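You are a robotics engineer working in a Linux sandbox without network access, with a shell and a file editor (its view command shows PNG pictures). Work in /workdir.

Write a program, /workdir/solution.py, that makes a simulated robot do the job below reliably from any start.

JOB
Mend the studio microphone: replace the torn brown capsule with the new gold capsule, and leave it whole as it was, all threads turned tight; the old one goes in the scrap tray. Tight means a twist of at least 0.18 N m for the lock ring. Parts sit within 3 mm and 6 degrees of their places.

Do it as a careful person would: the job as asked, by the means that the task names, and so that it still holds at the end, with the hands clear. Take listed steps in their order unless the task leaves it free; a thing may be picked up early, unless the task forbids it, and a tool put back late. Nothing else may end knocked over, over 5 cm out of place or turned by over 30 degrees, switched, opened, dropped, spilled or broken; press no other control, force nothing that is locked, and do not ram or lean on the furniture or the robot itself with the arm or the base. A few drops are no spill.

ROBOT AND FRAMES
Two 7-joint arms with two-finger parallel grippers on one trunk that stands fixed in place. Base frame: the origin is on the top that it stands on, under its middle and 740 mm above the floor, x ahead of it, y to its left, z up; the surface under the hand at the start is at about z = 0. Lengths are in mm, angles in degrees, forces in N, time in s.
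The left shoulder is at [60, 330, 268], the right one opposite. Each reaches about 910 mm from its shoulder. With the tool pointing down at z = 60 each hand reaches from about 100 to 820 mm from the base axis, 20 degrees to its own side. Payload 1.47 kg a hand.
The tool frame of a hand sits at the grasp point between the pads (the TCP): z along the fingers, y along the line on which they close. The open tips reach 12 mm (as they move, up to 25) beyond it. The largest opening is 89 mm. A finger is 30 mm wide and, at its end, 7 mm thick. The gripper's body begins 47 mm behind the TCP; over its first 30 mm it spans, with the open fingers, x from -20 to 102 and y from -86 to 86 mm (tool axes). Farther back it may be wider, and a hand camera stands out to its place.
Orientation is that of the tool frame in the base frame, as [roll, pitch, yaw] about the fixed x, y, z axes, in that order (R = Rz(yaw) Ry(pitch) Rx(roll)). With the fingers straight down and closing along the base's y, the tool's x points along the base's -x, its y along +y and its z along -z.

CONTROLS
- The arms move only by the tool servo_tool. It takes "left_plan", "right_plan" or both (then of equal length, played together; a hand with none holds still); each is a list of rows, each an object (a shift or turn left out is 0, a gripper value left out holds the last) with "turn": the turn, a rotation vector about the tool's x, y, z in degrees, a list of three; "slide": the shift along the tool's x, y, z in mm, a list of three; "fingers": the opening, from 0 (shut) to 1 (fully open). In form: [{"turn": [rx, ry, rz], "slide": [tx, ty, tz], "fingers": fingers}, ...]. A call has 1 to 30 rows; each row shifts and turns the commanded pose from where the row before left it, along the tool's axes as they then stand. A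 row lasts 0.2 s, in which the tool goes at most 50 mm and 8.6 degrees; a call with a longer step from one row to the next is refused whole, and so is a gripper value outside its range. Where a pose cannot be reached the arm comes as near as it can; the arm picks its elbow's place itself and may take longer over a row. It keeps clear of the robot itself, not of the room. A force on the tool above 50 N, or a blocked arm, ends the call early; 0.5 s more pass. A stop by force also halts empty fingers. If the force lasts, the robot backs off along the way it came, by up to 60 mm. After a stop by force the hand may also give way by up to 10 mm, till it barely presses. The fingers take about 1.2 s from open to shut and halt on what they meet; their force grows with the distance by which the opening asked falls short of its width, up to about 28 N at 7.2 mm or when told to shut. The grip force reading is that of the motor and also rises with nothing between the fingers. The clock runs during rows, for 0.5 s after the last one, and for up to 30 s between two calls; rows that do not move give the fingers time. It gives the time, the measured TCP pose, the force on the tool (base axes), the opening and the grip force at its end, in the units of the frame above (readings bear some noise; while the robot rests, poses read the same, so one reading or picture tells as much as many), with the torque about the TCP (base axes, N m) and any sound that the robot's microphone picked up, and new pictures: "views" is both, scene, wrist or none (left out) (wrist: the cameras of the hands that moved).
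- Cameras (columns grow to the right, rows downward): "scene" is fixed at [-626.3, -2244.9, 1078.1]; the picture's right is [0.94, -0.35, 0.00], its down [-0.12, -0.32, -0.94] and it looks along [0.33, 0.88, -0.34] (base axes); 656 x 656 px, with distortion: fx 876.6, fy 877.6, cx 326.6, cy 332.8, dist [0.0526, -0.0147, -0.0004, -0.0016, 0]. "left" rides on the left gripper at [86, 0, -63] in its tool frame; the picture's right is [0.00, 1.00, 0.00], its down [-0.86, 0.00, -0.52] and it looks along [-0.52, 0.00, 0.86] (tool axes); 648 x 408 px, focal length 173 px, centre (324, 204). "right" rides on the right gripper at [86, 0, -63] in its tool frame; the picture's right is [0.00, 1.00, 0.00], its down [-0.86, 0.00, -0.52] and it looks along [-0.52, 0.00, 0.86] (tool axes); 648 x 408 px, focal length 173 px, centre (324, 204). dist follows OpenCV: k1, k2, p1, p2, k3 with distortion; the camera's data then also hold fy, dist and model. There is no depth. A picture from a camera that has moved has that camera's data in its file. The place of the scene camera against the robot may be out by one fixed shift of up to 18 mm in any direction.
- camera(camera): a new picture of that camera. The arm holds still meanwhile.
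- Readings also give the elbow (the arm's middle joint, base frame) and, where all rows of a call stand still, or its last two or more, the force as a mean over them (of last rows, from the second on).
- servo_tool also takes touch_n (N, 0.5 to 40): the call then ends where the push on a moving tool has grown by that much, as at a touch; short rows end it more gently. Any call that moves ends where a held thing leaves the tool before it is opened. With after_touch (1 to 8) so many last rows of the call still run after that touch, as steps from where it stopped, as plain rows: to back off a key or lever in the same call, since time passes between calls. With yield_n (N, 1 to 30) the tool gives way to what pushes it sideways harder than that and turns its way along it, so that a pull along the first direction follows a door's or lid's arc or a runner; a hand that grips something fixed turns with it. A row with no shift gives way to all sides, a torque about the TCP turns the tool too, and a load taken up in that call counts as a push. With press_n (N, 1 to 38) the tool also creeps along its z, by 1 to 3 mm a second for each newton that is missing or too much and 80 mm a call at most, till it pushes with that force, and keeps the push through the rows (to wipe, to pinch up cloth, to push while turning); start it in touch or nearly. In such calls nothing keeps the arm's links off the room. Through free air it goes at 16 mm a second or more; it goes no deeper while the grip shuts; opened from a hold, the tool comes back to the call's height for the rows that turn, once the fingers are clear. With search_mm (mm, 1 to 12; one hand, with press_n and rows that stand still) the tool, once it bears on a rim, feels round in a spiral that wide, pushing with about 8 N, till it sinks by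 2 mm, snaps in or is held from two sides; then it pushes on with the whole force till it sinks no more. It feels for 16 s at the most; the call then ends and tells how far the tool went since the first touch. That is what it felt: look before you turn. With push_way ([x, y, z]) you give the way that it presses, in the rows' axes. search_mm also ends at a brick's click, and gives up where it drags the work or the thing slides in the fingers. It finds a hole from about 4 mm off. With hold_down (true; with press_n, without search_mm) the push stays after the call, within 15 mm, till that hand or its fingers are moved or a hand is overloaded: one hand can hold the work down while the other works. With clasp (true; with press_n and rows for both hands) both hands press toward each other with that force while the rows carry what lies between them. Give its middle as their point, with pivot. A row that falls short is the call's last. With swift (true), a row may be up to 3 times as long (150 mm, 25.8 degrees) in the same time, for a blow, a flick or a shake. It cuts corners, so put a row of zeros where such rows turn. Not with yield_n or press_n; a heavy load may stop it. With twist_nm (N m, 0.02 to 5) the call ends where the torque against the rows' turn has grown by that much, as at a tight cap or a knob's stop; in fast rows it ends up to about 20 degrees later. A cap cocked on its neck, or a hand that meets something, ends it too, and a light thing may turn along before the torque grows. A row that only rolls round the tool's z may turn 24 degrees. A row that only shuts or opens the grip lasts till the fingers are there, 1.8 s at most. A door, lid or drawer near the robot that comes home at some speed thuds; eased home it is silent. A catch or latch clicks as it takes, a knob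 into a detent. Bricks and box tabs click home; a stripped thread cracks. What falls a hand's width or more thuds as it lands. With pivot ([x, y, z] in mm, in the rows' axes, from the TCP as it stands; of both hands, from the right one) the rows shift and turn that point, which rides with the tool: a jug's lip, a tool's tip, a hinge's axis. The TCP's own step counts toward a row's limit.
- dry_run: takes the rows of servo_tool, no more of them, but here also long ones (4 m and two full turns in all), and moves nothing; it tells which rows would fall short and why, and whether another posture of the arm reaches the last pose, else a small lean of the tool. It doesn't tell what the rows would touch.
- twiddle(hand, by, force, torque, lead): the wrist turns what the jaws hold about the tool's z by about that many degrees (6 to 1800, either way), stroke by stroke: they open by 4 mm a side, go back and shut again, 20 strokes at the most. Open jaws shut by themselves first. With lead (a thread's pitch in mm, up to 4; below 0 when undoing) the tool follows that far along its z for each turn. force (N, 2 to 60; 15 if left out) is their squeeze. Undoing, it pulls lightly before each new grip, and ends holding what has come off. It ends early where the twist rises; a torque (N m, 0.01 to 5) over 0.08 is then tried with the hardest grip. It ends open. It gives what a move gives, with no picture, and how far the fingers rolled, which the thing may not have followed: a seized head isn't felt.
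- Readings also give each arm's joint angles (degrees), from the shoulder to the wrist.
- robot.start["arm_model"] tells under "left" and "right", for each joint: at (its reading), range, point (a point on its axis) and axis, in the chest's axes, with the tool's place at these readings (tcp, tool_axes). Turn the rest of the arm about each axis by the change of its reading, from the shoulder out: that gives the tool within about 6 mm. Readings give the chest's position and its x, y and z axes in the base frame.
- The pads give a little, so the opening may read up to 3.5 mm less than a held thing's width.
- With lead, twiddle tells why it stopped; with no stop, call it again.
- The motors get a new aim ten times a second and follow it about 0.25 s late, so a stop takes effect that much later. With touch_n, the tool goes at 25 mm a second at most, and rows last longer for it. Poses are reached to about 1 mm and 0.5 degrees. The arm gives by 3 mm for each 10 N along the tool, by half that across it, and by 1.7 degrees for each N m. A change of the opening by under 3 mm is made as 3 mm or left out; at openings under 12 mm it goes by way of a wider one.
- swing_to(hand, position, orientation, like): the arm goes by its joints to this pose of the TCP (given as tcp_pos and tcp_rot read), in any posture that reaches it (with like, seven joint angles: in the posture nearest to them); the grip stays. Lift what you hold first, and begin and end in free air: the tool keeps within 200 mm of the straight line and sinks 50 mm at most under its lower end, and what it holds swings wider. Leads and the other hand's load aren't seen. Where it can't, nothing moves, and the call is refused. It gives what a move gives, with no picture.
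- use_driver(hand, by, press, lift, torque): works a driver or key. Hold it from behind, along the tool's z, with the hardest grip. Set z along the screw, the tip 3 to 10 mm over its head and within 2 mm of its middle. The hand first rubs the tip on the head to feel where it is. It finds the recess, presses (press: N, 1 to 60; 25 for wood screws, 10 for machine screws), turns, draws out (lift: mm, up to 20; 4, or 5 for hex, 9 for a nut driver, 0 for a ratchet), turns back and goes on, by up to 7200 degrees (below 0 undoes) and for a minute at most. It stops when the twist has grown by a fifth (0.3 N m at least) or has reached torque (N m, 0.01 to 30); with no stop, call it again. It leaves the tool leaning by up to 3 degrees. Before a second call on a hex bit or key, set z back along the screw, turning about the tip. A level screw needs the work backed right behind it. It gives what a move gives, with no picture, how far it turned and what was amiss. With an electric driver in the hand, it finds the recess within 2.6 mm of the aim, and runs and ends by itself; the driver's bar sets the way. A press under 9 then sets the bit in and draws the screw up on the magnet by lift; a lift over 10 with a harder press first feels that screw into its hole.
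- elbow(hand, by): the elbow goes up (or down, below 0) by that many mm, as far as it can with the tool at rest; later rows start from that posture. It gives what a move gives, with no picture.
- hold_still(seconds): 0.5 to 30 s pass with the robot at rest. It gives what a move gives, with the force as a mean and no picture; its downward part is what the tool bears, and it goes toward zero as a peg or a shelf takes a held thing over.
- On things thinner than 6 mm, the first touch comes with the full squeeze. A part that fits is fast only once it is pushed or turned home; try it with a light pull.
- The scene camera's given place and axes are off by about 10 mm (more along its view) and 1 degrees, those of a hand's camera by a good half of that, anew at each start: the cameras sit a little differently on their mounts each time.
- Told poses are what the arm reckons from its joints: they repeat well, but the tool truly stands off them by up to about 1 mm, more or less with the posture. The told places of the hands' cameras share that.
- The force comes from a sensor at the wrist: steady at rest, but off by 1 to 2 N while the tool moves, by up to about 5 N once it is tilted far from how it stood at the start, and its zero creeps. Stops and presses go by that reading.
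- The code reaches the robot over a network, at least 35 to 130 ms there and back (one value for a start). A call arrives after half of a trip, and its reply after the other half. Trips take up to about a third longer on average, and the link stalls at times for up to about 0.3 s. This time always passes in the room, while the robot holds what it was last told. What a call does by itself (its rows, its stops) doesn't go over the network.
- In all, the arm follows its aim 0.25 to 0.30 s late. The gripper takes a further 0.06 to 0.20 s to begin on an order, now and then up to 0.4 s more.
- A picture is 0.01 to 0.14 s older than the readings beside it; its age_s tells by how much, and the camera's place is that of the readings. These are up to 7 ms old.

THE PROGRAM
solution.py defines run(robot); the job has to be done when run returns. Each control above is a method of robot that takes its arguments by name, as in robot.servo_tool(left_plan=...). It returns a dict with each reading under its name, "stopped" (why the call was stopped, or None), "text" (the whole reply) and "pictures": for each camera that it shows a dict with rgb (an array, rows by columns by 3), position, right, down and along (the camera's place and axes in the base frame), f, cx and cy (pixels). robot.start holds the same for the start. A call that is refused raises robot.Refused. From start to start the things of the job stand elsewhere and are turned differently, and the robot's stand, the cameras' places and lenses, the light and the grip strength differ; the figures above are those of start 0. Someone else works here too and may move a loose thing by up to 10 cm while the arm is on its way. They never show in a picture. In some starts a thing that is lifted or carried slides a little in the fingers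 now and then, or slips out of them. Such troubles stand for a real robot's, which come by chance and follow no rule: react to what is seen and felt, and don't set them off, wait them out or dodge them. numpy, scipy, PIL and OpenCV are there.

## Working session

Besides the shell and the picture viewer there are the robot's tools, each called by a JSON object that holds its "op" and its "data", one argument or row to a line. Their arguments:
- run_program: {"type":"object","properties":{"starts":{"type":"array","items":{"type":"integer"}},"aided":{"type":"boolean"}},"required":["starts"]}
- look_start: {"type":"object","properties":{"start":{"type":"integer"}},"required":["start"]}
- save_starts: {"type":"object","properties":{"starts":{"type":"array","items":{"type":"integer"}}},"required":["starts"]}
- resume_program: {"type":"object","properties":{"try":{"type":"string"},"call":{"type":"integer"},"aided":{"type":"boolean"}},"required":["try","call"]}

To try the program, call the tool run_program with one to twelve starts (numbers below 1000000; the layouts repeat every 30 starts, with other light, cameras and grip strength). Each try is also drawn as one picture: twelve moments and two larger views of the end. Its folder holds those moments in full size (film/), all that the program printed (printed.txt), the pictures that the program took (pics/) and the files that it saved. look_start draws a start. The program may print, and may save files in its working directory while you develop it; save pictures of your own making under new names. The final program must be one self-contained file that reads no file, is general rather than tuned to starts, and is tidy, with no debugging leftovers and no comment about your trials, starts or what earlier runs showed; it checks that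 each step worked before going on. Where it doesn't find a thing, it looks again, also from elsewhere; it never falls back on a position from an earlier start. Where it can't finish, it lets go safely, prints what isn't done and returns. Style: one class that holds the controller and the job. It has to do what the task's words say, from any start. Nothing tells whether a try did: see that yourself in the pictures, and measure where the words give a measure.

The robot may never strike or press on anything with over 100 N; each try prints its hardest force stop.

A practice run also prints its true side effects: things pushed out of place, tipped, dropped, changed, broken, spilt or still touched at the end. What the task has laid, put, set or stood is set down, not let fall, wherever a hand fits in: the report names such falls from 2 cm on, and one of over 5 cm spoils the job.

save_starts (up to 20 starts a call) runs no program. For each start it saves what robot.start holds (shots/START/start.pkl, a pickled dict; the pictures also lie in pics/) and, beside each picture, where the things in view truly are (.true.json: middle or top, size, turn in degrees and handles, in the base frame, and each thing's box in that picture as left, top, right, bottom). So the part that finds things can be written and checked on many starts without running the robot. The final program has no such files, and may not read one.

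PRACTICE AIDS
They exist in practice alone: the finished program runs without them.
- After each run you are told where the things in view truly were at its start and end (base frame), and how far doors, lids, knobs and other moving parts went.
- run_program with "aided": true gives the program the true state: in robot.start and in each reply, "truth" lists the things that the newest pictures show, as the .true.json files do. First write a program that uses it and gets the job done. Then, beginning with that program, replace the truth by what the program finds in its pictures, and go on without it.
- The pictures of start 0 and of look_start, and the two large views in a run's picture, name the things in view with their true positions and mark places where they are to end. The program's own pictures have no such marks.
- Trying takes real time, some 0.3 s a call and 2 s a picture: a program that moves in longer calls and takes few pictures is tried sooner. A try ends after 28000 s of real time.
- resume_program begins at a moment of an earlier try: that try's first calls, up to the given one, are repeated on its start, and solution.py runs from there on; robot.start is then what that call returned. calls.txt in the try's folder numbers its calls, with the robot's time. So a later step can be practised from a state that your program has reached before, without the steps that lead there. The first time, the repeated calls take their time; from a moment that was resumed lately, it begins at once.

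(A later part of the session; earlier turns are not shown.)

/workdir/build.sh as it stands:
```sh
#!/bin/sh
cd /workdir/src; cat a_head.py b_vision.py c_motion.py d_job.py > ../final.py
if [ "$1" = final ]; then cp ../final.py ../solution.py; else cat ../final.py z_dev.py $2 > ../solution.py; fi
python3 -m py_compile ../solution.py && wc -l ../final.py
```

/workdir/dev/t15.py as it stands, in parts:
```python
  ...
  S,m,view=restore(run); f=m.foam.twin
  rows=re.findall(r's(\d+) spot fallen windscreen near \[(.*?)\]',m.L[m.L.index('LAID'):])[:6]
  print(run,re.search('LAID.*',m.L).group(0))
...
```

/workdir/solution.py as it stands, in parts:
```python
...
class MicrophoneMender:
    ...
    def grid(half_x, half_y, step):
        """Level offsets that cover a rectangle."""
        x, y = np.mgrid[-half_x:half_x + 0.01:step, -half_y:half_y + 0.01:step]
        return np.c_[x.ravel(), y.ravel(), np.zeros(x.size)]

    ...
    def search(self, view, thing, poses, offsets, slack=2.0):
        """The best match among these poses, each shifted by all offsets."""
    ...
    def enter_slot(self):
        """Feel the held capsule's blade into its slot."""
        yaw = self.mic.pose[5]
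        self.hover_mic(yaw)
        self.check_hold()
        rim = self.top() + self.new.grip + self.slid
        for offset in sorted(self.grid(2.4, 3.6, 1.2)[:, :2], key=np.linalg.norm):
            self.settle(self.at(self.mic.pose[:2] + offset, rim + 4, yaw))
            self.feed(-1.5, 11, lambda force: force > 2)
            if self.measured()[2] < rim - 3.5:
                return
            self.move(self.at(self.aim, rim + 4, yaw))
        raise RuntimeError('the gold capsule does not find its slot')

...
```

```bash
cd /workdir; for d in 37021 37148; do echo == $d; grep " cam " runs/051_start$d/log.txt | cut -c1-150; sed -n '/STEP scrap_old/,/STEP put_on inner/p' runs/051_start$d/log.txt | cut -c1-140; done; for d in runs/0{37,38,39,48,51}*; do echo -n "$(grep -c 'feed -1.5' $d/log.txt) "; done
```

```text
== 37021
19 c17 s8 cam [ 8.7  3.5 -4.6  0.   0.   0.2] mat [305.   80.3  12.    0.    0.   -0.2] microphone [304.9  80.2  12.    0.    0.   -0. ] scrap tray [ 
248 c151 s17 STEP scrap_old 
251 c153 s17 grip 48 47.5 Mz 0.00 undone 1080 [405.6 159.2 242.5  -0.2]
252 c155 s18 spot microphone near [304.5  80.   -0. ] q0.95 
254 c157 s19 slot yaw 0.5 
255 c159 s20 spot microphone near [304.4  79.8   0.5] q0.95 
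262 c165 s20 lower 194.0 False [304.6  80.  194.6]
265 c167 s20 grip 0 27.5 Mz 0.00 undone 1080 [304.8  79.9 195.1   0.1]
   ! 176 276.6 ['heard: pop']  [305.2, 82.2, 203.2] 27.5
277 c176 s20 feed 1.2 True 195.1:2.9 195.1:6.3 195.1:7.2 195.1:11.3 195.1:15.0 195.2:17.4 203.2:0.4
279 c177 s20 yaw scrap tray 0 clear 22
284 c181 s21 spot scrap tray near [ 378.9 -109.4   -0. ] q0.94 
284 c181 s21 yaw scrap tray 0 clear 22
285 c183 s22 spot scrap tray near [ 378.9 -109.2   -0.4] q0.92 
296 c189 s22 lower 32.0 True [ 385.1 -108.9   47.3]
297 c190 s22 grip 37.6 38.0 Mz 0.02 undone 1080 [ 385.1 -109.    47.2   -0.1]
300 c194 s23 spot scrap tray near [ 378.  -109.5   -0.2] q0.92 
300 c195 s24 litter 0.17
300 c195 s24 STEP fit_new 
303 c197 s24 grip 48 48.1 Mz 0.07 undone 1080 [ 377.5 -109.3  208.    -0.2]
306 c200 s25 spot gold capsule in its holder near [324.6 210.3   0. ] q0.89 
307 c202 s26 spot gold capsule in its holder near [324.  210.2  -0.1] q0.83 
312 c205 s26 lower 57.0 False [323.5 210.2  56.4]
317 c210 s26 grip 0 27.5 Mz 0.00 undone 1080 [324.6 210.   56.6  -0.2]
323 c215 s27 spot microphone near [304.5  80.9   0.5] q0.96 
323 c216 s28 height gold capsule err 0.5 q0.80  tcp [304.   80.2 226.4]
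332 c224 s28 feed -1.5 True 204.6:0.3 203.7:0.3 201.5:0.2 201.3:1.7 201.3:4.5
343 c234 s28 feed -1.5 True 204.8:0.3 203.4:0.1 201.5:0.1 201.1:1.7 201.1:4.6
352 c243 s28 feed -1.5 True 204.8:0.1 203.4:0.1 201.3:0.4 201.3:3.0
362 c252 s28 feed -1.5 True 204.7:0.1 203.4:0.1 201.9:0.3 201.1:2.6
370 c260 s28 feed -1.5 True 204.9:0.2 202.8:0.1 201.4:0.1 201.0:2.9
379 c268 s28 feed -1.5 True 205.1:0.2 203.0:0.3 201.9:0.4 201.1:3.2
389 c277 s28 feed -1.5 True 204.7:0.1 203.7:0.1 201.3:0.3 200.8:1.4 200.8:4.7
398 c286 s28 feed -1.5 True 204.4:0.0 203.4:0.1 201.3:0.6 201.3:2.5
408 c295 s28 feed -1.5 True 204.0:0.2 203.0:0.2 201.8:0.3 201.4:3.5
418 c305 s28 feed -1.5 True 204.9:0.0 202.5:0.0 201.5:0.2 201.5:3.0
429 c315 s28 feed -1.5 True 205.0:0.4 202.9:0.4 201.8:0.3 200.2:1.4 200.1:2.3
438 c324 s28 feed -1.5 True 204.5:0.1 203.4:0.0 201.4:1.0 201.4:2.9
448 c334 s28 feed -1.5 True 204.8:0.2 202.5:0.1 201.5:0.1 201.5:2.4
460 c345 s28 feed -1.5 True 204.6:0.1 203.2:0.0 201.7:0.1 201.3:1.6 201.3:5.1
470 c355 s28 feed -1.5 True 204.1:0.1 203.1:0.3 201.8:0.1 201.4:2.9
484 c367 s28 feed -1.5 True 202.9:0.1 202.0:0.1 200.2:0.5 199.7:1.9 197.9:0.6 197.1:1.7 195.5:3.3
485 c368 s28 grip 48 48.1 Mz 0.01 undone 1080 [304.2  83.3 194.3   0.4]
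488 c370 s28 grip 0 0.0 Mz -0.02 undone 1080 [303.6  80.8 233.5   0.4]
   ! 384 504.6 ['heard: snap']  [304.8, 80.1, 226.0] 0.0
505 c384 s28 feed -2 True 226.8:11.8 226.8:15.1 226.7:18.0 226.7:19.7 226.4:22.5 226.2:24.3 226.0:27.6
506 c385 s28 STEP put_on inner screen
== 37148
22 c17 s8 cam [-3.3  2.4 12.9  0.1 -0.3 -0.3] mat [304.5  80.9  12.    0.    0.    0.1] microphone [304.5  80.9  12.    0.    0.    0.2] scrap tray [ 
247 c139 s17 STEP scrap_old 
251 c141 s17 grip 48 48.5 Mz 0.00 undone 1080 [405.2 161.  242.7  -0.1]
253 c143 s18 spot microphone near [305.2  82.1   0.2] q0.97 
254 c145 s19 slot yaw 0.0 
256 c147 s20 spot microphone near [304.9  81.4   0. ] q0.97 
261 c151 s20 lower 194.0 False [304.4  80.4 193.6]
266 c156 s20 grip 0 27.8 Mz -0.01 undone 1080 [305.2  80.9 193.5  -0.2]
   ! 164 277.5 ['heard: pop']  [306.1, 82.3, 201.7] 27.8
278 c164 s20 feed 1.2 True 193.5:1.6 193.6:5.1 193.6:8.2 193.6:9.6 193.6:12.4 201.7:1.0
279 c165 s20 yaw scrap tray 0 clear 22
283 c169 s21 spot scrap tray near [ 379.7 -108.     0.1] q0.94 
283 c169 s21 yaw scrap tray 0 clear 22
284 c171 s22 spot scrap tray near [ 380.  -108.    -0.3] q0.89 
295 c177 s22 lower 32.0 True [ 387.8 -108.2   45.7]
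296 c178 s22 grip 37.6 37.7 Mz -0.01 undone 1080 [ 387.7 -108.2   45.7   -0.1]
300 c182 s23 spot scrap tray near [ 379.7 -108.1    0. ] q0.89 
300 c183 s24 litter 0.17
300 c183 s24 STEP fit_new 
303 c185 s24 grip 48 47.7 Mz -0.01 undone 1080 [ 379.6 -107.   208.    -0.2]
306 c188 s25 spot gold capsule in its holder near [325.3 211.7   0.4] q0.90 
307 c190 s26 spot gold capsule in its holder near [324.9 211.7   0.3] q0.89 
312 c193 s26 lower 57.0 False [325.1 211.2  56.6]
317 c198 s26 grip 0 27.8 Mz 0.00 undone 1080 [324.6 212.3  56.7   0.3]
324 c203 s27 spot microphone near [304.4  81.5   0. ] q0.96 
324 c204 s28 height gold capsule err 2.3 q0.72  tcp [304.9  82.3 227.4]
331 c209 s28 feed -1.5 True 203.3:0.0 201.9:0.1 201.3:2.8
340 c217 s28 feed -1.5 True 202.6:0.6 201.8:0.3 200.8:1.3 200.7:3.3
348 c223 s28 feed -1.5 True 203.0:0.1 201.7:0.1 201.7:3.8
354 c229 s28 feed -1.5 True 203.3:0.0 201.5:0.3 201.4:2.6
361 c235 s28 feed -1.5 True 203.2:0.0 202.1:0.2 201.4:2.7
368 c241 s28 feed -1.5 True 203.0:0.3 201.8:0.2 201.7:3.6
375 c247 s28 feed -1.5 True 203.4:0.1 201.3:0.1 201.3:2.6
382 c253 s28 feed -1.5 True 203.3:0.2 201.8:0.3 201.7:2.7
389 c259 s28 feed -1.5 True 203.2:0.3 201.4:0.5 201.3:3.2
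396 c266 s28 feed -1.5 True 202.7:0.3 201.8:0.5 201.4:2.5
407 c276 s28 feed -1.5 True 203.1:0.1 202.0:0.1 200.2:0.7 200.0:2.4
414 c282 s28 feed -1.5 True 203.4:0.2 201.9:0.4 201.9:2.9
424 c291 s28 feed -1.5 True 203.2:0.4 202.1:0.4 201.6:2.5
430 c297 s28 feed -1.5 True 203.1:0.1 202.0:0.1 201.4:3.0
437 c303 s28 feed -1.5 True 202.9:0.2 201.8:0.3 201.0:3.0
449 c313 s28 feed -1.5 True 202.7:0.4 201.6:0.1 200.5:0.0 198.5:0.1 197.4:0.4 195.7:1.0 195.6:3.1
451 c314 s28 grip 48 48.1 Mz -0.01 undone 1080 [303.4  83.4 194.1  -0.1]
453 c316 s28 grip 0 0.0 Mz 0.00 undone 1080 [304.6  81.3 234.4  -0.1]
   ! 329 469.7 ['heard: snap']  [304.5, 81.2, 225.9] 0.0
470 c329 s28 feed -2 True 227.1:8.1 227.0:10.9 226.9:13.9 226.9:17.1 226.9:19.4 226.7:20.5 225.9:23.5
471 c330 s28 STEP put_on inner screen
7 1 1 2 2 1 2 1 2 1 1 11 1 1 1 1 1 1 1 1 1 4 2 1 6 1 1 1 1 1 1 1 2 1 1 1 1 1 2 1 2 1 1 1 4 1 1 1 16 2 1 2 16 1 4 1 1 1 1 2 
```

```bash
cd /workdir; python3 - <<'EOF'
import glob,re,numpy as np,collections
x,y=np.mgrid[-2.4:2.41:1.2,-3.6:3.61:1.2]
G=sorted(np.c_[x.ravel(),y.ravel()],key=np.linalg.norm)
C=collections.Counter(); R=[]
for f in sorted(glob.glob('runs/0[345]*/log.txt')):
    L=open(f).read().splitlines()
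    n=[i for i,l in enumerate(L) if 'feed -1.5' in l]
    if not n or 'self.grid(2.4, 3.6, 1.2)' not in open(f.replace('log.txt','solution.py')).read(): continue
    o=tuple(np.round(G[(len(n)-1)%35],1)+0.0); C[o]+=1
    mic=[l for l in L[:n[0]] if 'spot microphone' in l][-1]; m=np.array(re.search(r'\[(.*?)\]',mic).group(1).split(),float)
    g=[l for l in L[n[-1]:] if ' grip 48' in l]
    if g:
        t=np.array(re.search(r'\[(.*?)\]',g[0]).group(1).split(),float); R.append(t[:2]-m[:2])
        if len(n)>5: print(f,len(n),o,(t[:2]-m[:2]).round(1))
for k,v in C.most_common(): print(tuple(map(float,k)),v)
R=np.array(R); print(len(R),R.mean(0),R.std(0),R.min(0),R.max(0))
EOF
```

```text
runs/034_start19044/log.txt 11 (np.float64(0.0), np.float64(2.4)) [0.6 2.2]
runs/035_start24708/log.txt 11 (np.float64(0.0), np.float64(2.4)) [0.3 1.9]
runs/037_start26000/log.txt 7 (np.float64(-1.2), np.float64(1.2)) [-0.8  0.1]
runs/037_start27111/log.txt 11 (np.float64(0.0), np.float64(2.4)) [-0.2  2.9]
runs/039_start33022/log.txt 6 (np.float64(1.2), np.float64(1.2)) [2.7 1. ]
runs/051_start37021/log.txt 16 (np.float64(-1.2), np.float64(2.4)) [-0.3  2.4]
runs/051_start37148/log.txt 16 (np.float64(-1.2), np.float64(2.4)) [-1.   1.9]
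(0.0, 0.0) 97
(0.0, 1.2) 17
(-1.2, 0.0) 5
(0.0, 2.4) 3
(-1.2, 2.4) 2
(1.2, 0.0) 1
(-1.2, 1.2) 1
(1.2, 1.2) 1
127 [-2.52677165 -0.95826772] [16.80552238 10.21315688] [-111.9  -80.5] [ 2.7 18.9]
```

```bash
cd /workdir; sed -i 's/self.grid(2.4, 3.6, 1.2)/self.grid(2.4, 4.8, 1.2)/' src/d_job.py; ./build.sh final; cmp final.py solution.py && md5sum solution.py; cp -r src dev/src_055; tail -22 solution.py
```

```text
1158 ../final.py
83a2579580ef864a8a8533caab8a3bf4  solution.py
                if tried == self.TRIES - 1:
                    raise
                print(f'Trying again: {trouble}')

    def run(self):
        steps = [('stow the left hand', self.stow_left_hand), ('find the microphone', self.survey)]
        steps += [(f'take off the {part.name}', self.take_off, part) for part in self.shell]
        steps += [('scrap the torn capsule', self.scrap_old), ('fit the gold one', self.fit_new)]
        steps += [(f'put the {part.name} back', self.put_on, part) for part in self.shell[::-1]]
        try:
            while steps:
                self.attempt(*steps[0][1:])
                steps.pop(0)
            self.shift(40)
            print('The microphone is mended.')
        except (RuntimeError, TimeoutError, self.robot.Refused) as trouble:
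            self.let_go()
            print(f'Stopped: {trouble}. Not done: {"; ".join(step[0] for step in steps)}.')


def run(robot):
    MicrophoneMender(robot).run()
```

{"op": "run_program", "data": {
  "starts": [40022,40053,40085,40116,40147,40179,40210,40241,40273,40304,40336,40367]
}}

```text
start 40022: the program ran to its end; ended at 607 s after 415 calls; force stops 0; side effects: none; picture: runs/055_start40022/film.png
truly, at the start (base frame, mm): head basket middle [305.0, 80.0, 185.0], turned -90.0 degrees; windscreen middle [305.0, 80.0, 199.0], turned -90.0 degrees; new gold capsule middle [325.0, 210.0, 44.0], turned -90.0 degrees; lock ring middle [305.0, 80.0, 151.0], turned -90.0 degrees; mic scrap top [380.0, -110.0, 16.0], turned -90.0 degrees; studio microphone middle [305.0, 80.0, 90.0], turned -90.0 degrees; scrap tray middle [380.0, -110.0, 23.0], turned -90.0 degrees; microphone leaflet middle [564.0, 296.0, 133.0], turned -91.0 degrees; microphone board middle [305.0, 80.0, 16.0], turned -90.0 degrees
truly, at the end (base frame, mm): head basket middle [306.0, 80.0, 185.0], turned -88.0 degrees; windscreen middle [306.0, 80.0, 199.0], turned -86.0 degrees; new gold capsule middle [305.0, 80.0, 181.0], turned -90.0 degrees; lock ring middle [305.0, 80.0, 151.0], turned 176.0 degrees; torn brown capsule middle [385.0, -114.0, 20.0], turned -84.0 degrees; mic scrap top [380.0, -110.0, 16.0], turned -90.0 degrees; studio microphone middle [305.0, 80.0, 90.0], turned -91.0 degrees; microphone board middle [305.0, 80.0, 16.0], turned -90.0 degrees; scrap tray middle [380.0, -110.0, 23.0], turned -90.0 degrees; microphone leaflet middle [564.0, 296.0, 133.0], turned -91.0 degrees
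The microphone is mended.

start 40053: the program ran to its end; ended at 583 s after 405 calls; force stops 0; side effects: none; picture: runs/055_start40053/film.png
truly, at the start (base frame, mm): head basket middle [305.0, 80.0, 185.0], turned -90.0 degrees; windscreen middle [305.0, 80.0, 199.0], turned -90.0 degrees; new gold capsule middle [325.0, 210.0, 44.0], turned -90.0 degrees; lock ring middle [305.0, 80.0, 151.0], turned -90.0 degrees; mic scrap top [380.0, -110.0, 16.0], turned -90.0 degrees; microphone leaflet middle [578.0, 266.0, 133.0], turned -87.0 degrees; studio microphone middle [305.0, 80.0, 90.0], turned -90.0 degrees; microphone board middle [305.0, 80.0, 16.0], turned -90.0 degrees; scrap tray middle [380.0, -110.0, 23.0], turned -90.0 degrees
truly, at the end (base frame, mm): head basket middle [305.0, 80.0, 185.0], turned -86.0 degrees; windscreen middle [306.0, 80.0, 199.0], turned -88.0 degrees; new gold capsule middle [305.0, 80.0, 181.0], turned -89.0 degrees; lock ring middle [305.0, 80.0, 151.0], turned 171.0 degrees; torn brown capsule middle [382.0, -112.0, 20.0], turned -88.0 degrees; mic scrap top [380.0, -110.0, 16.0], turned -90.0 degrees; studio microphone middle [305.0, 80.0, 90.0], turned -90.0 degrees; microphone board middle [305.0, 80.0, 16.0], turned -90.0 degrees; scrap tray middle [380.0, -110.0, 23.0], turned -90.0 degrees; microphone leaflet middle [578.0, 266.0, 133.0], turned -87.0 degrees
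The microphone is mended.

start 40085: the program ran to its end; ended at 579 s after 396 calls; force stops 0; side effects: none; picture: runs/055_start40085/film.png
truly, at the start (base frame, mm): windscreen middle [305.0, 180.0, 199.0], turned -90.0 degrees; new gold capsule middle [325.0, 310.0, 44.0], turned -90.0 degrees; lock ring middle [305.0, 180.0, 151.0], turned -90.0 degrees; mic scrap top [380.0, -10.0, 16.0], turned -90.0 degrees; studio microphone middle [305.0, 180.0, 90.0], turned -90.0 degrees; scrap tray middle [380.0, -10.0, 23.0], turned -90.0 degrees; microphone board middle [305.0, 180.0, 16.0], turned -90.0 degrees
truly, at the end (base frame, mm): windscreen middle [305.0, 180.0, 199.0], turned -92.0 degrees; new gold capsule middle [305.0, 180.0, 181.0], turned -90.0 degrees; lock ring middle [305.0, 180.0, 151.0], turned 172.0 degrees; torn brown capsule middle [387.0, -10.0, 20.0], turned -83.0 degrees; mic scrap top [380.0, -10.0, 16.0], turned -90.0 degrees; studio microphone middle [305.0, 180.0, 90.0], turned -90.0 degrees; microphone board middle [305.0, 180.0, 16.0], turned -90.0 degrees; scrap tray middle [380.0, -10.0, 23.0], turned -90.0 degrees; microphone leaflet middle [574.0, 371.0, 133.0], turned -89.0 degrees
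The microphone is mended.

start 40116: the program ran to its end; ended at 589 s after 398 calls; force stops 0; side effects: none; picture: runs/055_start40116/film.png
truly, at the start (base frame, mm): head basket middle [305.0, 80.0, 185.0], turned -90.0 degrees; windscreen middle [305.0, 80.0, 199.0], turned -90.0 degrees; new gold capsule middle [325.0, 210.0, 44.0], turned -90.0 degrees; lock ring middle [305.0, 80.0, 151.0], turned -90.0 degrees; mic scrap top [380.0, -110.0, 16.0], turned -90.0 degrees; studio microphone middle [305.0, 80.0, 90.0], turned -90.0 degrees; scrap tray middle [380.0, -110.0, 23.0], turned -90.0 degrees; microphone board middle [305.0, 80.0, 16.0], turned -90.0 degrees; microphone leaflet middle [575.0, 262.0, 133.0], turned -91.0 degrees
truly, at the end (base frame, mm): head basket middle [305.0, 81.0, 185.0], turned -88.0 degrees; windscreen middle [305.0, 81.0, 199.0], turned -89.0 degrees; new gold capsule middle [305.0, 81.0, 181.0], turned -90.0 degrees; lock ring middle [305.0, 81.0, 151.0], turned 171.0 degrees; torn brown capsule middle [388.0, -113.0, 20.0], turned -87.0 degrees; mic scrap top [380.0, -110.0, 16.0], turned -90.0 degrees; studio microphone middle [305.0, 81.0, 90.0], turned -90.0 degrees; microphone board middle [305.0, 80.0, 16.0], turned -90.0 degrees; scrap tray middle [380.0, -110.0, 23.0], turned -90.0 degrees; microphone leaflet middle [575.0, 262.0, 133.0], turned -91.0 degrees
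The microphone is mended.

start 40147: the program ran to its end; ended at 554 s after 379 calls; force stops 0; side effects: none; picture: runs/055_start40147/film.png
truly, at the start (base frame, mm): windscreen middle [305.0, 80.0, 199.0], turned -90.0 degrees; new gold capsule middle [325.0, 210.0, 44.0], turned -90.0 degrees; lock ring middle [305.0, 80.0, 151.0], turned -90.0 degrees; mic scrap top [380.0, -110.0, 16.0], turned -90.0 degrees; microphone leaflet middle [573.0, 226.0, 133.0], turned -88.0 degrees; studio microphone middle [305.0, 80.0, 90.0], turned -90.0 degrees; scrap tray middle [380.0, -110.0, 23.0], turned -90.0 degrees; microphone board middle [305.0, 80.0, 16.0], turned -90.0 degrees
truly, at the end (base frame, mm): windscreen middle [305.0, 80.0, 199.0], turned -85.0 degrees; new gold capsule middle [305.0, 80.0, 181.0], turned -90.0 degrees; lock ring middle [305.0, 80.0, 151.0], turned 176.0 degrees; torn brown capsule middle [382.0, -115.0, 20.0], turned -90.0 degrees; mic scrap top [380.0, -110.0, 16.0], turned -90.0 degrees; studio microphone middle [305.0, 80.0, 90.0], turned -90.0 degrees; microphone board middle [305.0, 80.0, 16.0], turned -90.0 degrees; scrap tray middle [380.0, -110.0, 23.0], turned -90.0 degrees; microphone leaflet middle [573.0, 226.0, 133.0], turned -88.0 degrees
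The microphone is mended.

start 40179: the program ran to its end; ended at 565 s after 388 calls; force stops 0; side effects: none; picture: runs/055_start40179/film.png
truly, at the start (base frame, mm): windscreen middle [305.0, 80.0, 199.0], turned -90.0 degrees; new gold capsule middle [325.0, 210.0, 44.0], turned -90.0 degrees; lock ring middle [305.0, 80.0, 151.0], turned -90.0 degrees; mic scrap top [380.0, -110.0, 16.0], turned -90.0 degrees; studio microphone middle [305.0, 80.0, 90.0], turned -90.0 degrees
truly, at the end (base frame, mm): windscreen middle [305.0, 80.0, 199.0], turned -89.0 degrees; new gold capsule middle [305.0, 80.0, 181.0], turned -91.0 degrees; lock ring middle [305.0, 80.0, 151.0], turned 172.0 degrees; torn brown capsule middle [384.0, -112.0, 20.0], turned -90.0 degrees; mic scrap top [380.0, -110.0, 16.0], turned -90.0 degrees; studio microphone middle [305.0, 80.0, 90.0], turned -89.0 degrees; microphone board middle [305.0, 80.0, 16.0], turned -90.0 degrees; scrap tray middle [380.0, -110.0, 23.0], turned -90.0 degrees; microphone leaflet middle [568.0, 246.0, 133.0], turned -88.0 degrees
The microphone is mended.

start 40210: the program ran to its end; ended at 628 s after 443 calls; force stops 0; side effects: none; picture: runs/055_start40210/film.png
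truly, at the start (base frame, mm): windscreen middle [305.0, 30.0, 199.0], turned -90.0 degrees; new gold capsule middle [325.0, 160.0, 44.0], turned -90.0 degrees; lock ring middle [305.0, 30.0, 151.0], turned -90.0 degrees; mic scrap top [380.0, -160.0, 16.0], turned -90.0 degrees; studio microphone middle [305.0, 30.0, 90.0], turned -90.0 degrees; microphone leaflet middle [574.0, 201.0, 133.0], turned -87.0 degrees; microphone board middle [305.0, 30.0, 16.0], turned -90.0 degrees; scrap tray middle [380.0, -160.0, 23.0], turned -90.0 degrees
truly, at the end (base frame, mm): windscreen middle [305.0, 31.0, 199.0], turned -86.0 degrees; new gold capsule middle [305.0, 30.0, 181.0], turned -89.0 degrees; lock ring middle [305.0, 30.0, 151.0], turned 173.0 degrees; torn brown capsule middle [381.0, -162.0, 20.0], turned -83.0 degrees; mic scrap top [380.0, -160.0, 16.0], turned -90.0 degrees; studio microphone middle [305.0, 30.0, 90.0], turned -90.0 degrees; microphone board middle [305.0, 30.0, 16.0], turned -90.0 degrees; scrap tray middle [380.0, -160.0, 23.0], turned -90.0 degrees; microphone leaflet middle [574.0, 201.0, 133.0], turned -87.0 degrees
The microphone is mended.

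start 40241: the program ran to its end; ended at 547 s after 385 calls; force stops 0; side effects: none; picture: runs/055_start40241/film.png
truly, at the start (base frame, mm): head basket middle [305.0, 80.0, 185.0], turned -90.0 degrees; windscreen middle [305.0, 80.0, 199.0], turned -90.0 degrees; new gold capsule middle [325.0, 210.0, 44.0], turned -90.0 degrees; lock ring middle [305.0, 80.0, 151.0], turned -90.0 degrees; mic scrap top [380.0, -110.0, 16.0], turned -90.0 degrees; scrap tray middle [380.0, -110.0, 23.0], turned -90.0 degrees; studio microphone middle [305.0, 80.0, 90.0], turned -90.0 degrees; microphone board middle [305.0, 80.0, 16.0], turned -90.0 degrees; microphone leaflet middle [561.0, 284.0, 133.0], turned -90.0 degrees; orange t-shirt middle [306.0, -385.0, 36.0], its own corners (two of the hem, then the upper outer ends) [[310.0, -464.0, 5.0], [302.0, -392.0, 5.0], [404.0, -336.0, 5.0], [229.0, -440.0, 5.0]], the middle of its top edge [328.0, -301.0, 9.0], 20% lying open
truly, at the end (base frame, mm): head basket middle [305.0, 80.0, 185.0], turned -91.0 degrees; windscreen middle [304.0, 80.0, 199.0], turned -87.0 degrees; new gold capsule middle [305.0, 80.0, 181.0], turned -90.0 degrees; lock ring middle [305.0, 80.0, 151.0], turned 170.0 degrees; torn brown capsule middle [387.0, -116.0, 20.0], turned -86.0 degrees; mic scrap top [380.0, -110.0, 16.0], turned -90.0 degrees; studio microphone middle [305.0, 80.0, 90.0], turned -90.0 degrees; microphone board middle [305.0, 80.0, 16.0], turned -90.0 degrees; scrap tray middle [380.0, -110.0, 23.0], turned -90.0 degrees; microphone leaflet middle [561.0, 284.0, 133.0], turned -90.0 degrees
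The microphone is mended.

start 40273: the program ran to its end; ended at 668 s after 491 calls; force stops 0; side effects: none; picture: runs/055_start40273/film.png
truly, at the start (base frame, mm): windscreen middle [305.0, 180.0, 199.0], turned -90.0 degrees; new gold capsule middle [325.0, 310.0, 44.0], turned -90.0 degrees; lock ring middle [305.0, 180.0, 151.0], turned -90.0 degrees; mic scrap top [380.0, -10.0, 16.0], turned -90.0 degrees; studio microphone middle [305.0, 180.0, 90.0], turned -90.0 degrees; scrap tray middle [380.0, -10.0, 23.0], turned -90.0 degrees; microphone board middle [305.0, 180.0, 16.0], turned -90.0 degrees; microphone leaflet middle [588.0, 308.0, 133.0], turned -91.0 degrees
truly, at the end (base frame, mm): windscreen middle [305.0, 180.0, 199.0], turned -96.0 degrees; new gold capsule middle [305.0, 180.0, 181.0], turned -89.0 degrees; lock ring middle [305.0, 180.0, 151.0], turned 170.0 degrees; torn brown capsule middle [387.0, -12.0, 20.0], turned -95.0 degrees; mic scrap top [380.0, -10.0, 16.0], turned -90.0 degrees; studio microphone middle [305.0, 180.0, 90.0], turned -91.0 degrees; microphone board middle [305.0, 180.0, 16.0], turned -90.0 degrees; scrap tray middle [380.0, -10.0, 23.0], turned -90.0 degrees; microphone leaflet middle [588.0, 308.0, 133.0], turned -91.0 degrees
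The microphone is mended.

start 40304: the program ran to its end; ended at 580 s after 399 calls; force stops 0; side effects: none; picture: runs/055_start40304/film.png
truly, at the start (base frame, mm): windscreen middle [305.0, 80.0, 199.0], turned -90.0 degrees; new gold capsule middle [325.0, 210.0, 44.0], turned -90.0 degrees; lock ring middle [305.0, 80.0, 151.0], turned -90.0 degrees; mic scrap top [380.0, -110.0, 16.0], turned -90.0 degrees; studio microphone middle [305.0, 80.0, 90.0], turned -90.0 degrees; microphone leaflet middle [585.0, 267.0, 133.0], turned -92.0 degrees; scrap tray middle [380.0, -110.0, 23.0], turned -90.0 degrees; microphone board middle [305.0, 80.0, 16.0], turned -90.0 degrees
truly, at the end (base frame, mm): windscreen middle [305.0, 80.0, 199.0], turned -89.0 degrees; new gold capsule middle [305.0, 80.0, 181.0], turned -90.0 degrees; lock ring middle [305.0, 80.0, 151.0], turned 172.0 degrees; torn brown capsule middle [389.0, -114.0, 20.0], turned -95.0 degrees; mic scrap top [380.0, -110.0, 16.0], turned -90.0 degrees; studio microphone middle [305.0, 80.0, 90.0], turned -91.0 degrees; microphone board middle [305.0, 80.0, 16.0], turned -90.0 degrees; scrap tray middle [380.0, -110.0, 23.0], turned -90.0 degrees; microphone leaflet middle [585.0, 267.0, 133.0], turned -92.0 degrees
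The microphone is mended.

start 40336: the program ran to its end; ended at 569 s after 383 calls; force stops 0; side effects: none; picture: runs/055_start40336/film.png
truly, at the start (base frame, mm): head basket middle [305.0, 80.0, 185.0], turned -90.0 degrees; windscreen middle [305.0, 80.0, 199.0], turned -90.0 degrees; new gold capsule middle [325.0, 210.0, 44.0], turned -90.0 degrees; lock ring middle [305.0, 80.0, 151.0], turned -90.0 degrees; mic scrap top [380.0, -110.0, 16.0], turned -90.0 degrees; studio microphone middle [305.0, 80.0, 90.0], turned -90.0 degrees; microphone leaflet middle [572.0, 254.0, 133.0], turned -87.0 degrees; scrap tray middle [380.0, -110.0, 23.0], turned -90.0 degrees; microphone board middle [305.0, 80.0, 16.0], turned -90.0 degrees
truly, at the end (base frame, mm): head basket middle [305.0, 80.0, 185.0], turned -90.0 degrees; windscreen middle [305.0, 80.0, 199.0], turned -90.0 degrees; new gold capsule middle [305.0, 80.0, 181.0], turned -91.0 degrees; lock ring middle [305.0, 80.0, 151.0], turned 170.0 degrees; torn brown capsule middle [382.0, -112.0, 20.0], turned -104.0 degrees; mic scrap top [380.0, -110.0, 16.0], turned -90.0 degrees; studio microphone middle [305.0, 80.0, 90.0], turned -90.0 degrees; microphone board middle [305.0, 80.0, 16.0], turned -90.0 degrees; scrap tray middle [380.0, -110.0, 23.0], turned -90.0 degrees; microphone leaflet middle [572.0, 254.0, 133.0], turned -87.0 degrees
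The microphone is mended.

start 40367: the program ran to its end; ended at 541 s after 370 calls; force stops 0; side effects: none; picture: runs/055_start40367/film.png
truly, at the start (base frame, mm): head basket middle [305.0, 80.0, 185.0], turned -90.0 degrees; windscreen middle [305.0, 80.0, 199.0], turned -90.0 degrees; new gold capsule middle [325.0, 210.0, 44.0], turned -90.0 degrees; lock ring middle [305.0, 80.0, 151.0], turned -90.0 degrees; mic scrap top [380.0, -110.0, 16.0], turned -90.0 degrees; microphone leaflet middle [567.0, 238.0, 133.0], turned -93.0 degrees; studio microphone middle [305.0, 80.0, 90.0], turned -90.0 degrees; scrap tray middle [380.0, -110.0, 23.0], turned -90.0 degrees
truly, at the end (base frame, mm): head basket middle [305.0, 80.0, 185.0], turned -90.0 degrees; windscreen middle [305.0, 80.0, 199.0], turned -89.0 degrees; new gold capsule middle [305.0, 80.0, 181.0], turned -90.0 degrees; lock ring middle [305.0, 80.0, 151.0], turned 171.0 degrees; torn brown capsule middle [388.0, -115.0, 20.0], turned -84.0 degrees; mic scrap top [380.0, -110.0, 16.0], turned -90.0 degrees; studio microphone middle [305.0, 80.0, 90.0], turned -90.0 degrees; microphone board middle [305.0, 80.0, 16.0], turned -90.0 degrees; scrap tray middle [380.0, -110.0, 23.0], turned -90.0 degrees; microphone leaflet middle [567.0, 238.0, 133.0], turned -93.0 degrees
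The microphone is mended.
```

View /workdir/runs/055_start40273/film.png

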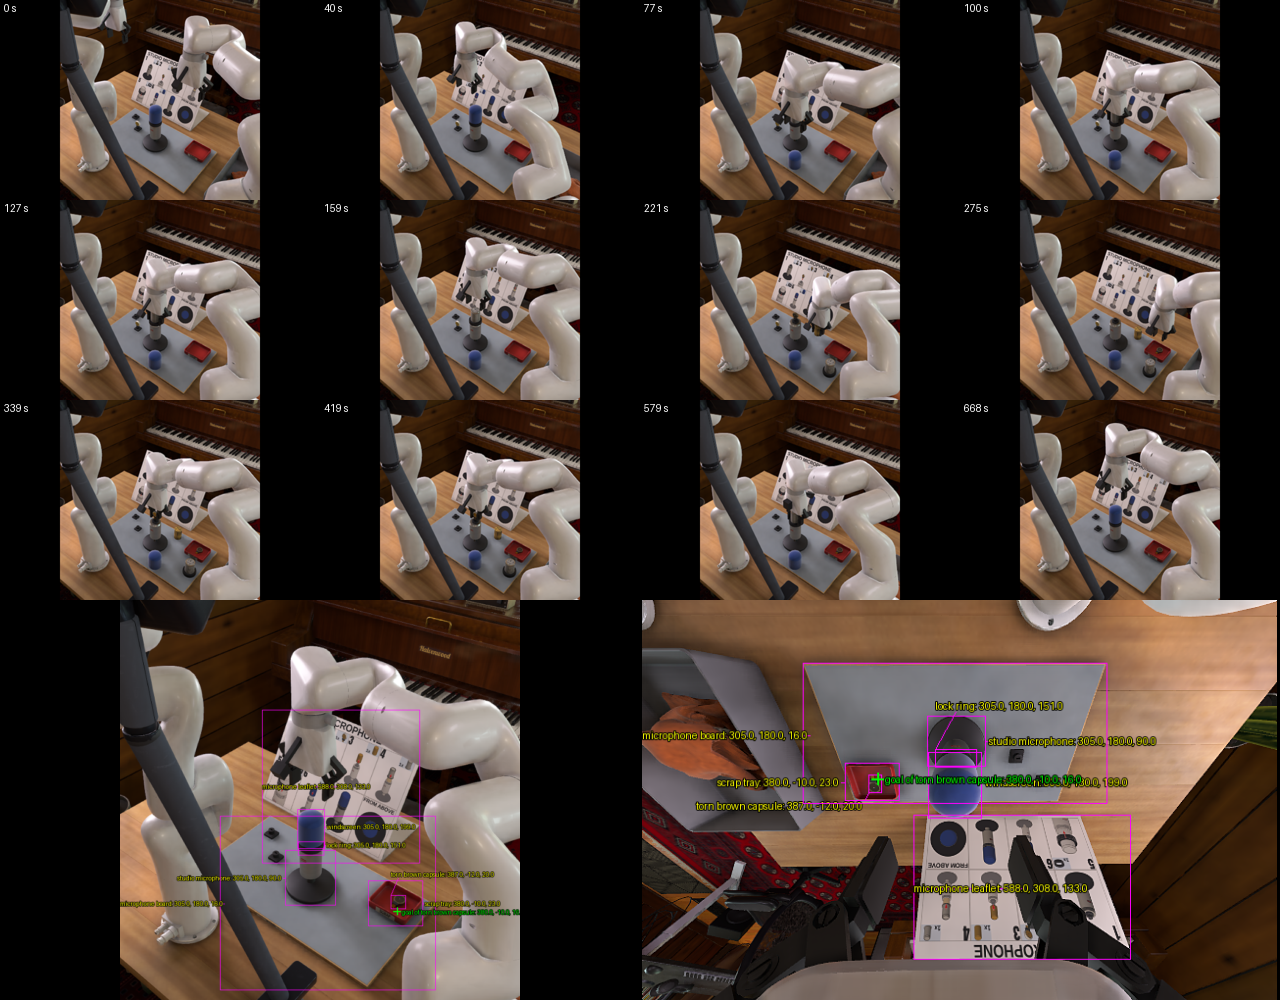

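```bash
cd /workdir; md5sum solution.py runs/055_start40273/solution.py; cat runs/055*/printed.txt | sort | uniq -c
```

```text
83a2579580ef864a8a8533caab8a3bf4  solution.py
83a2579580ef864a8a8533caab8a3bf4  runs/055_start40273/solution.py
     12 The microphone is mended.
```

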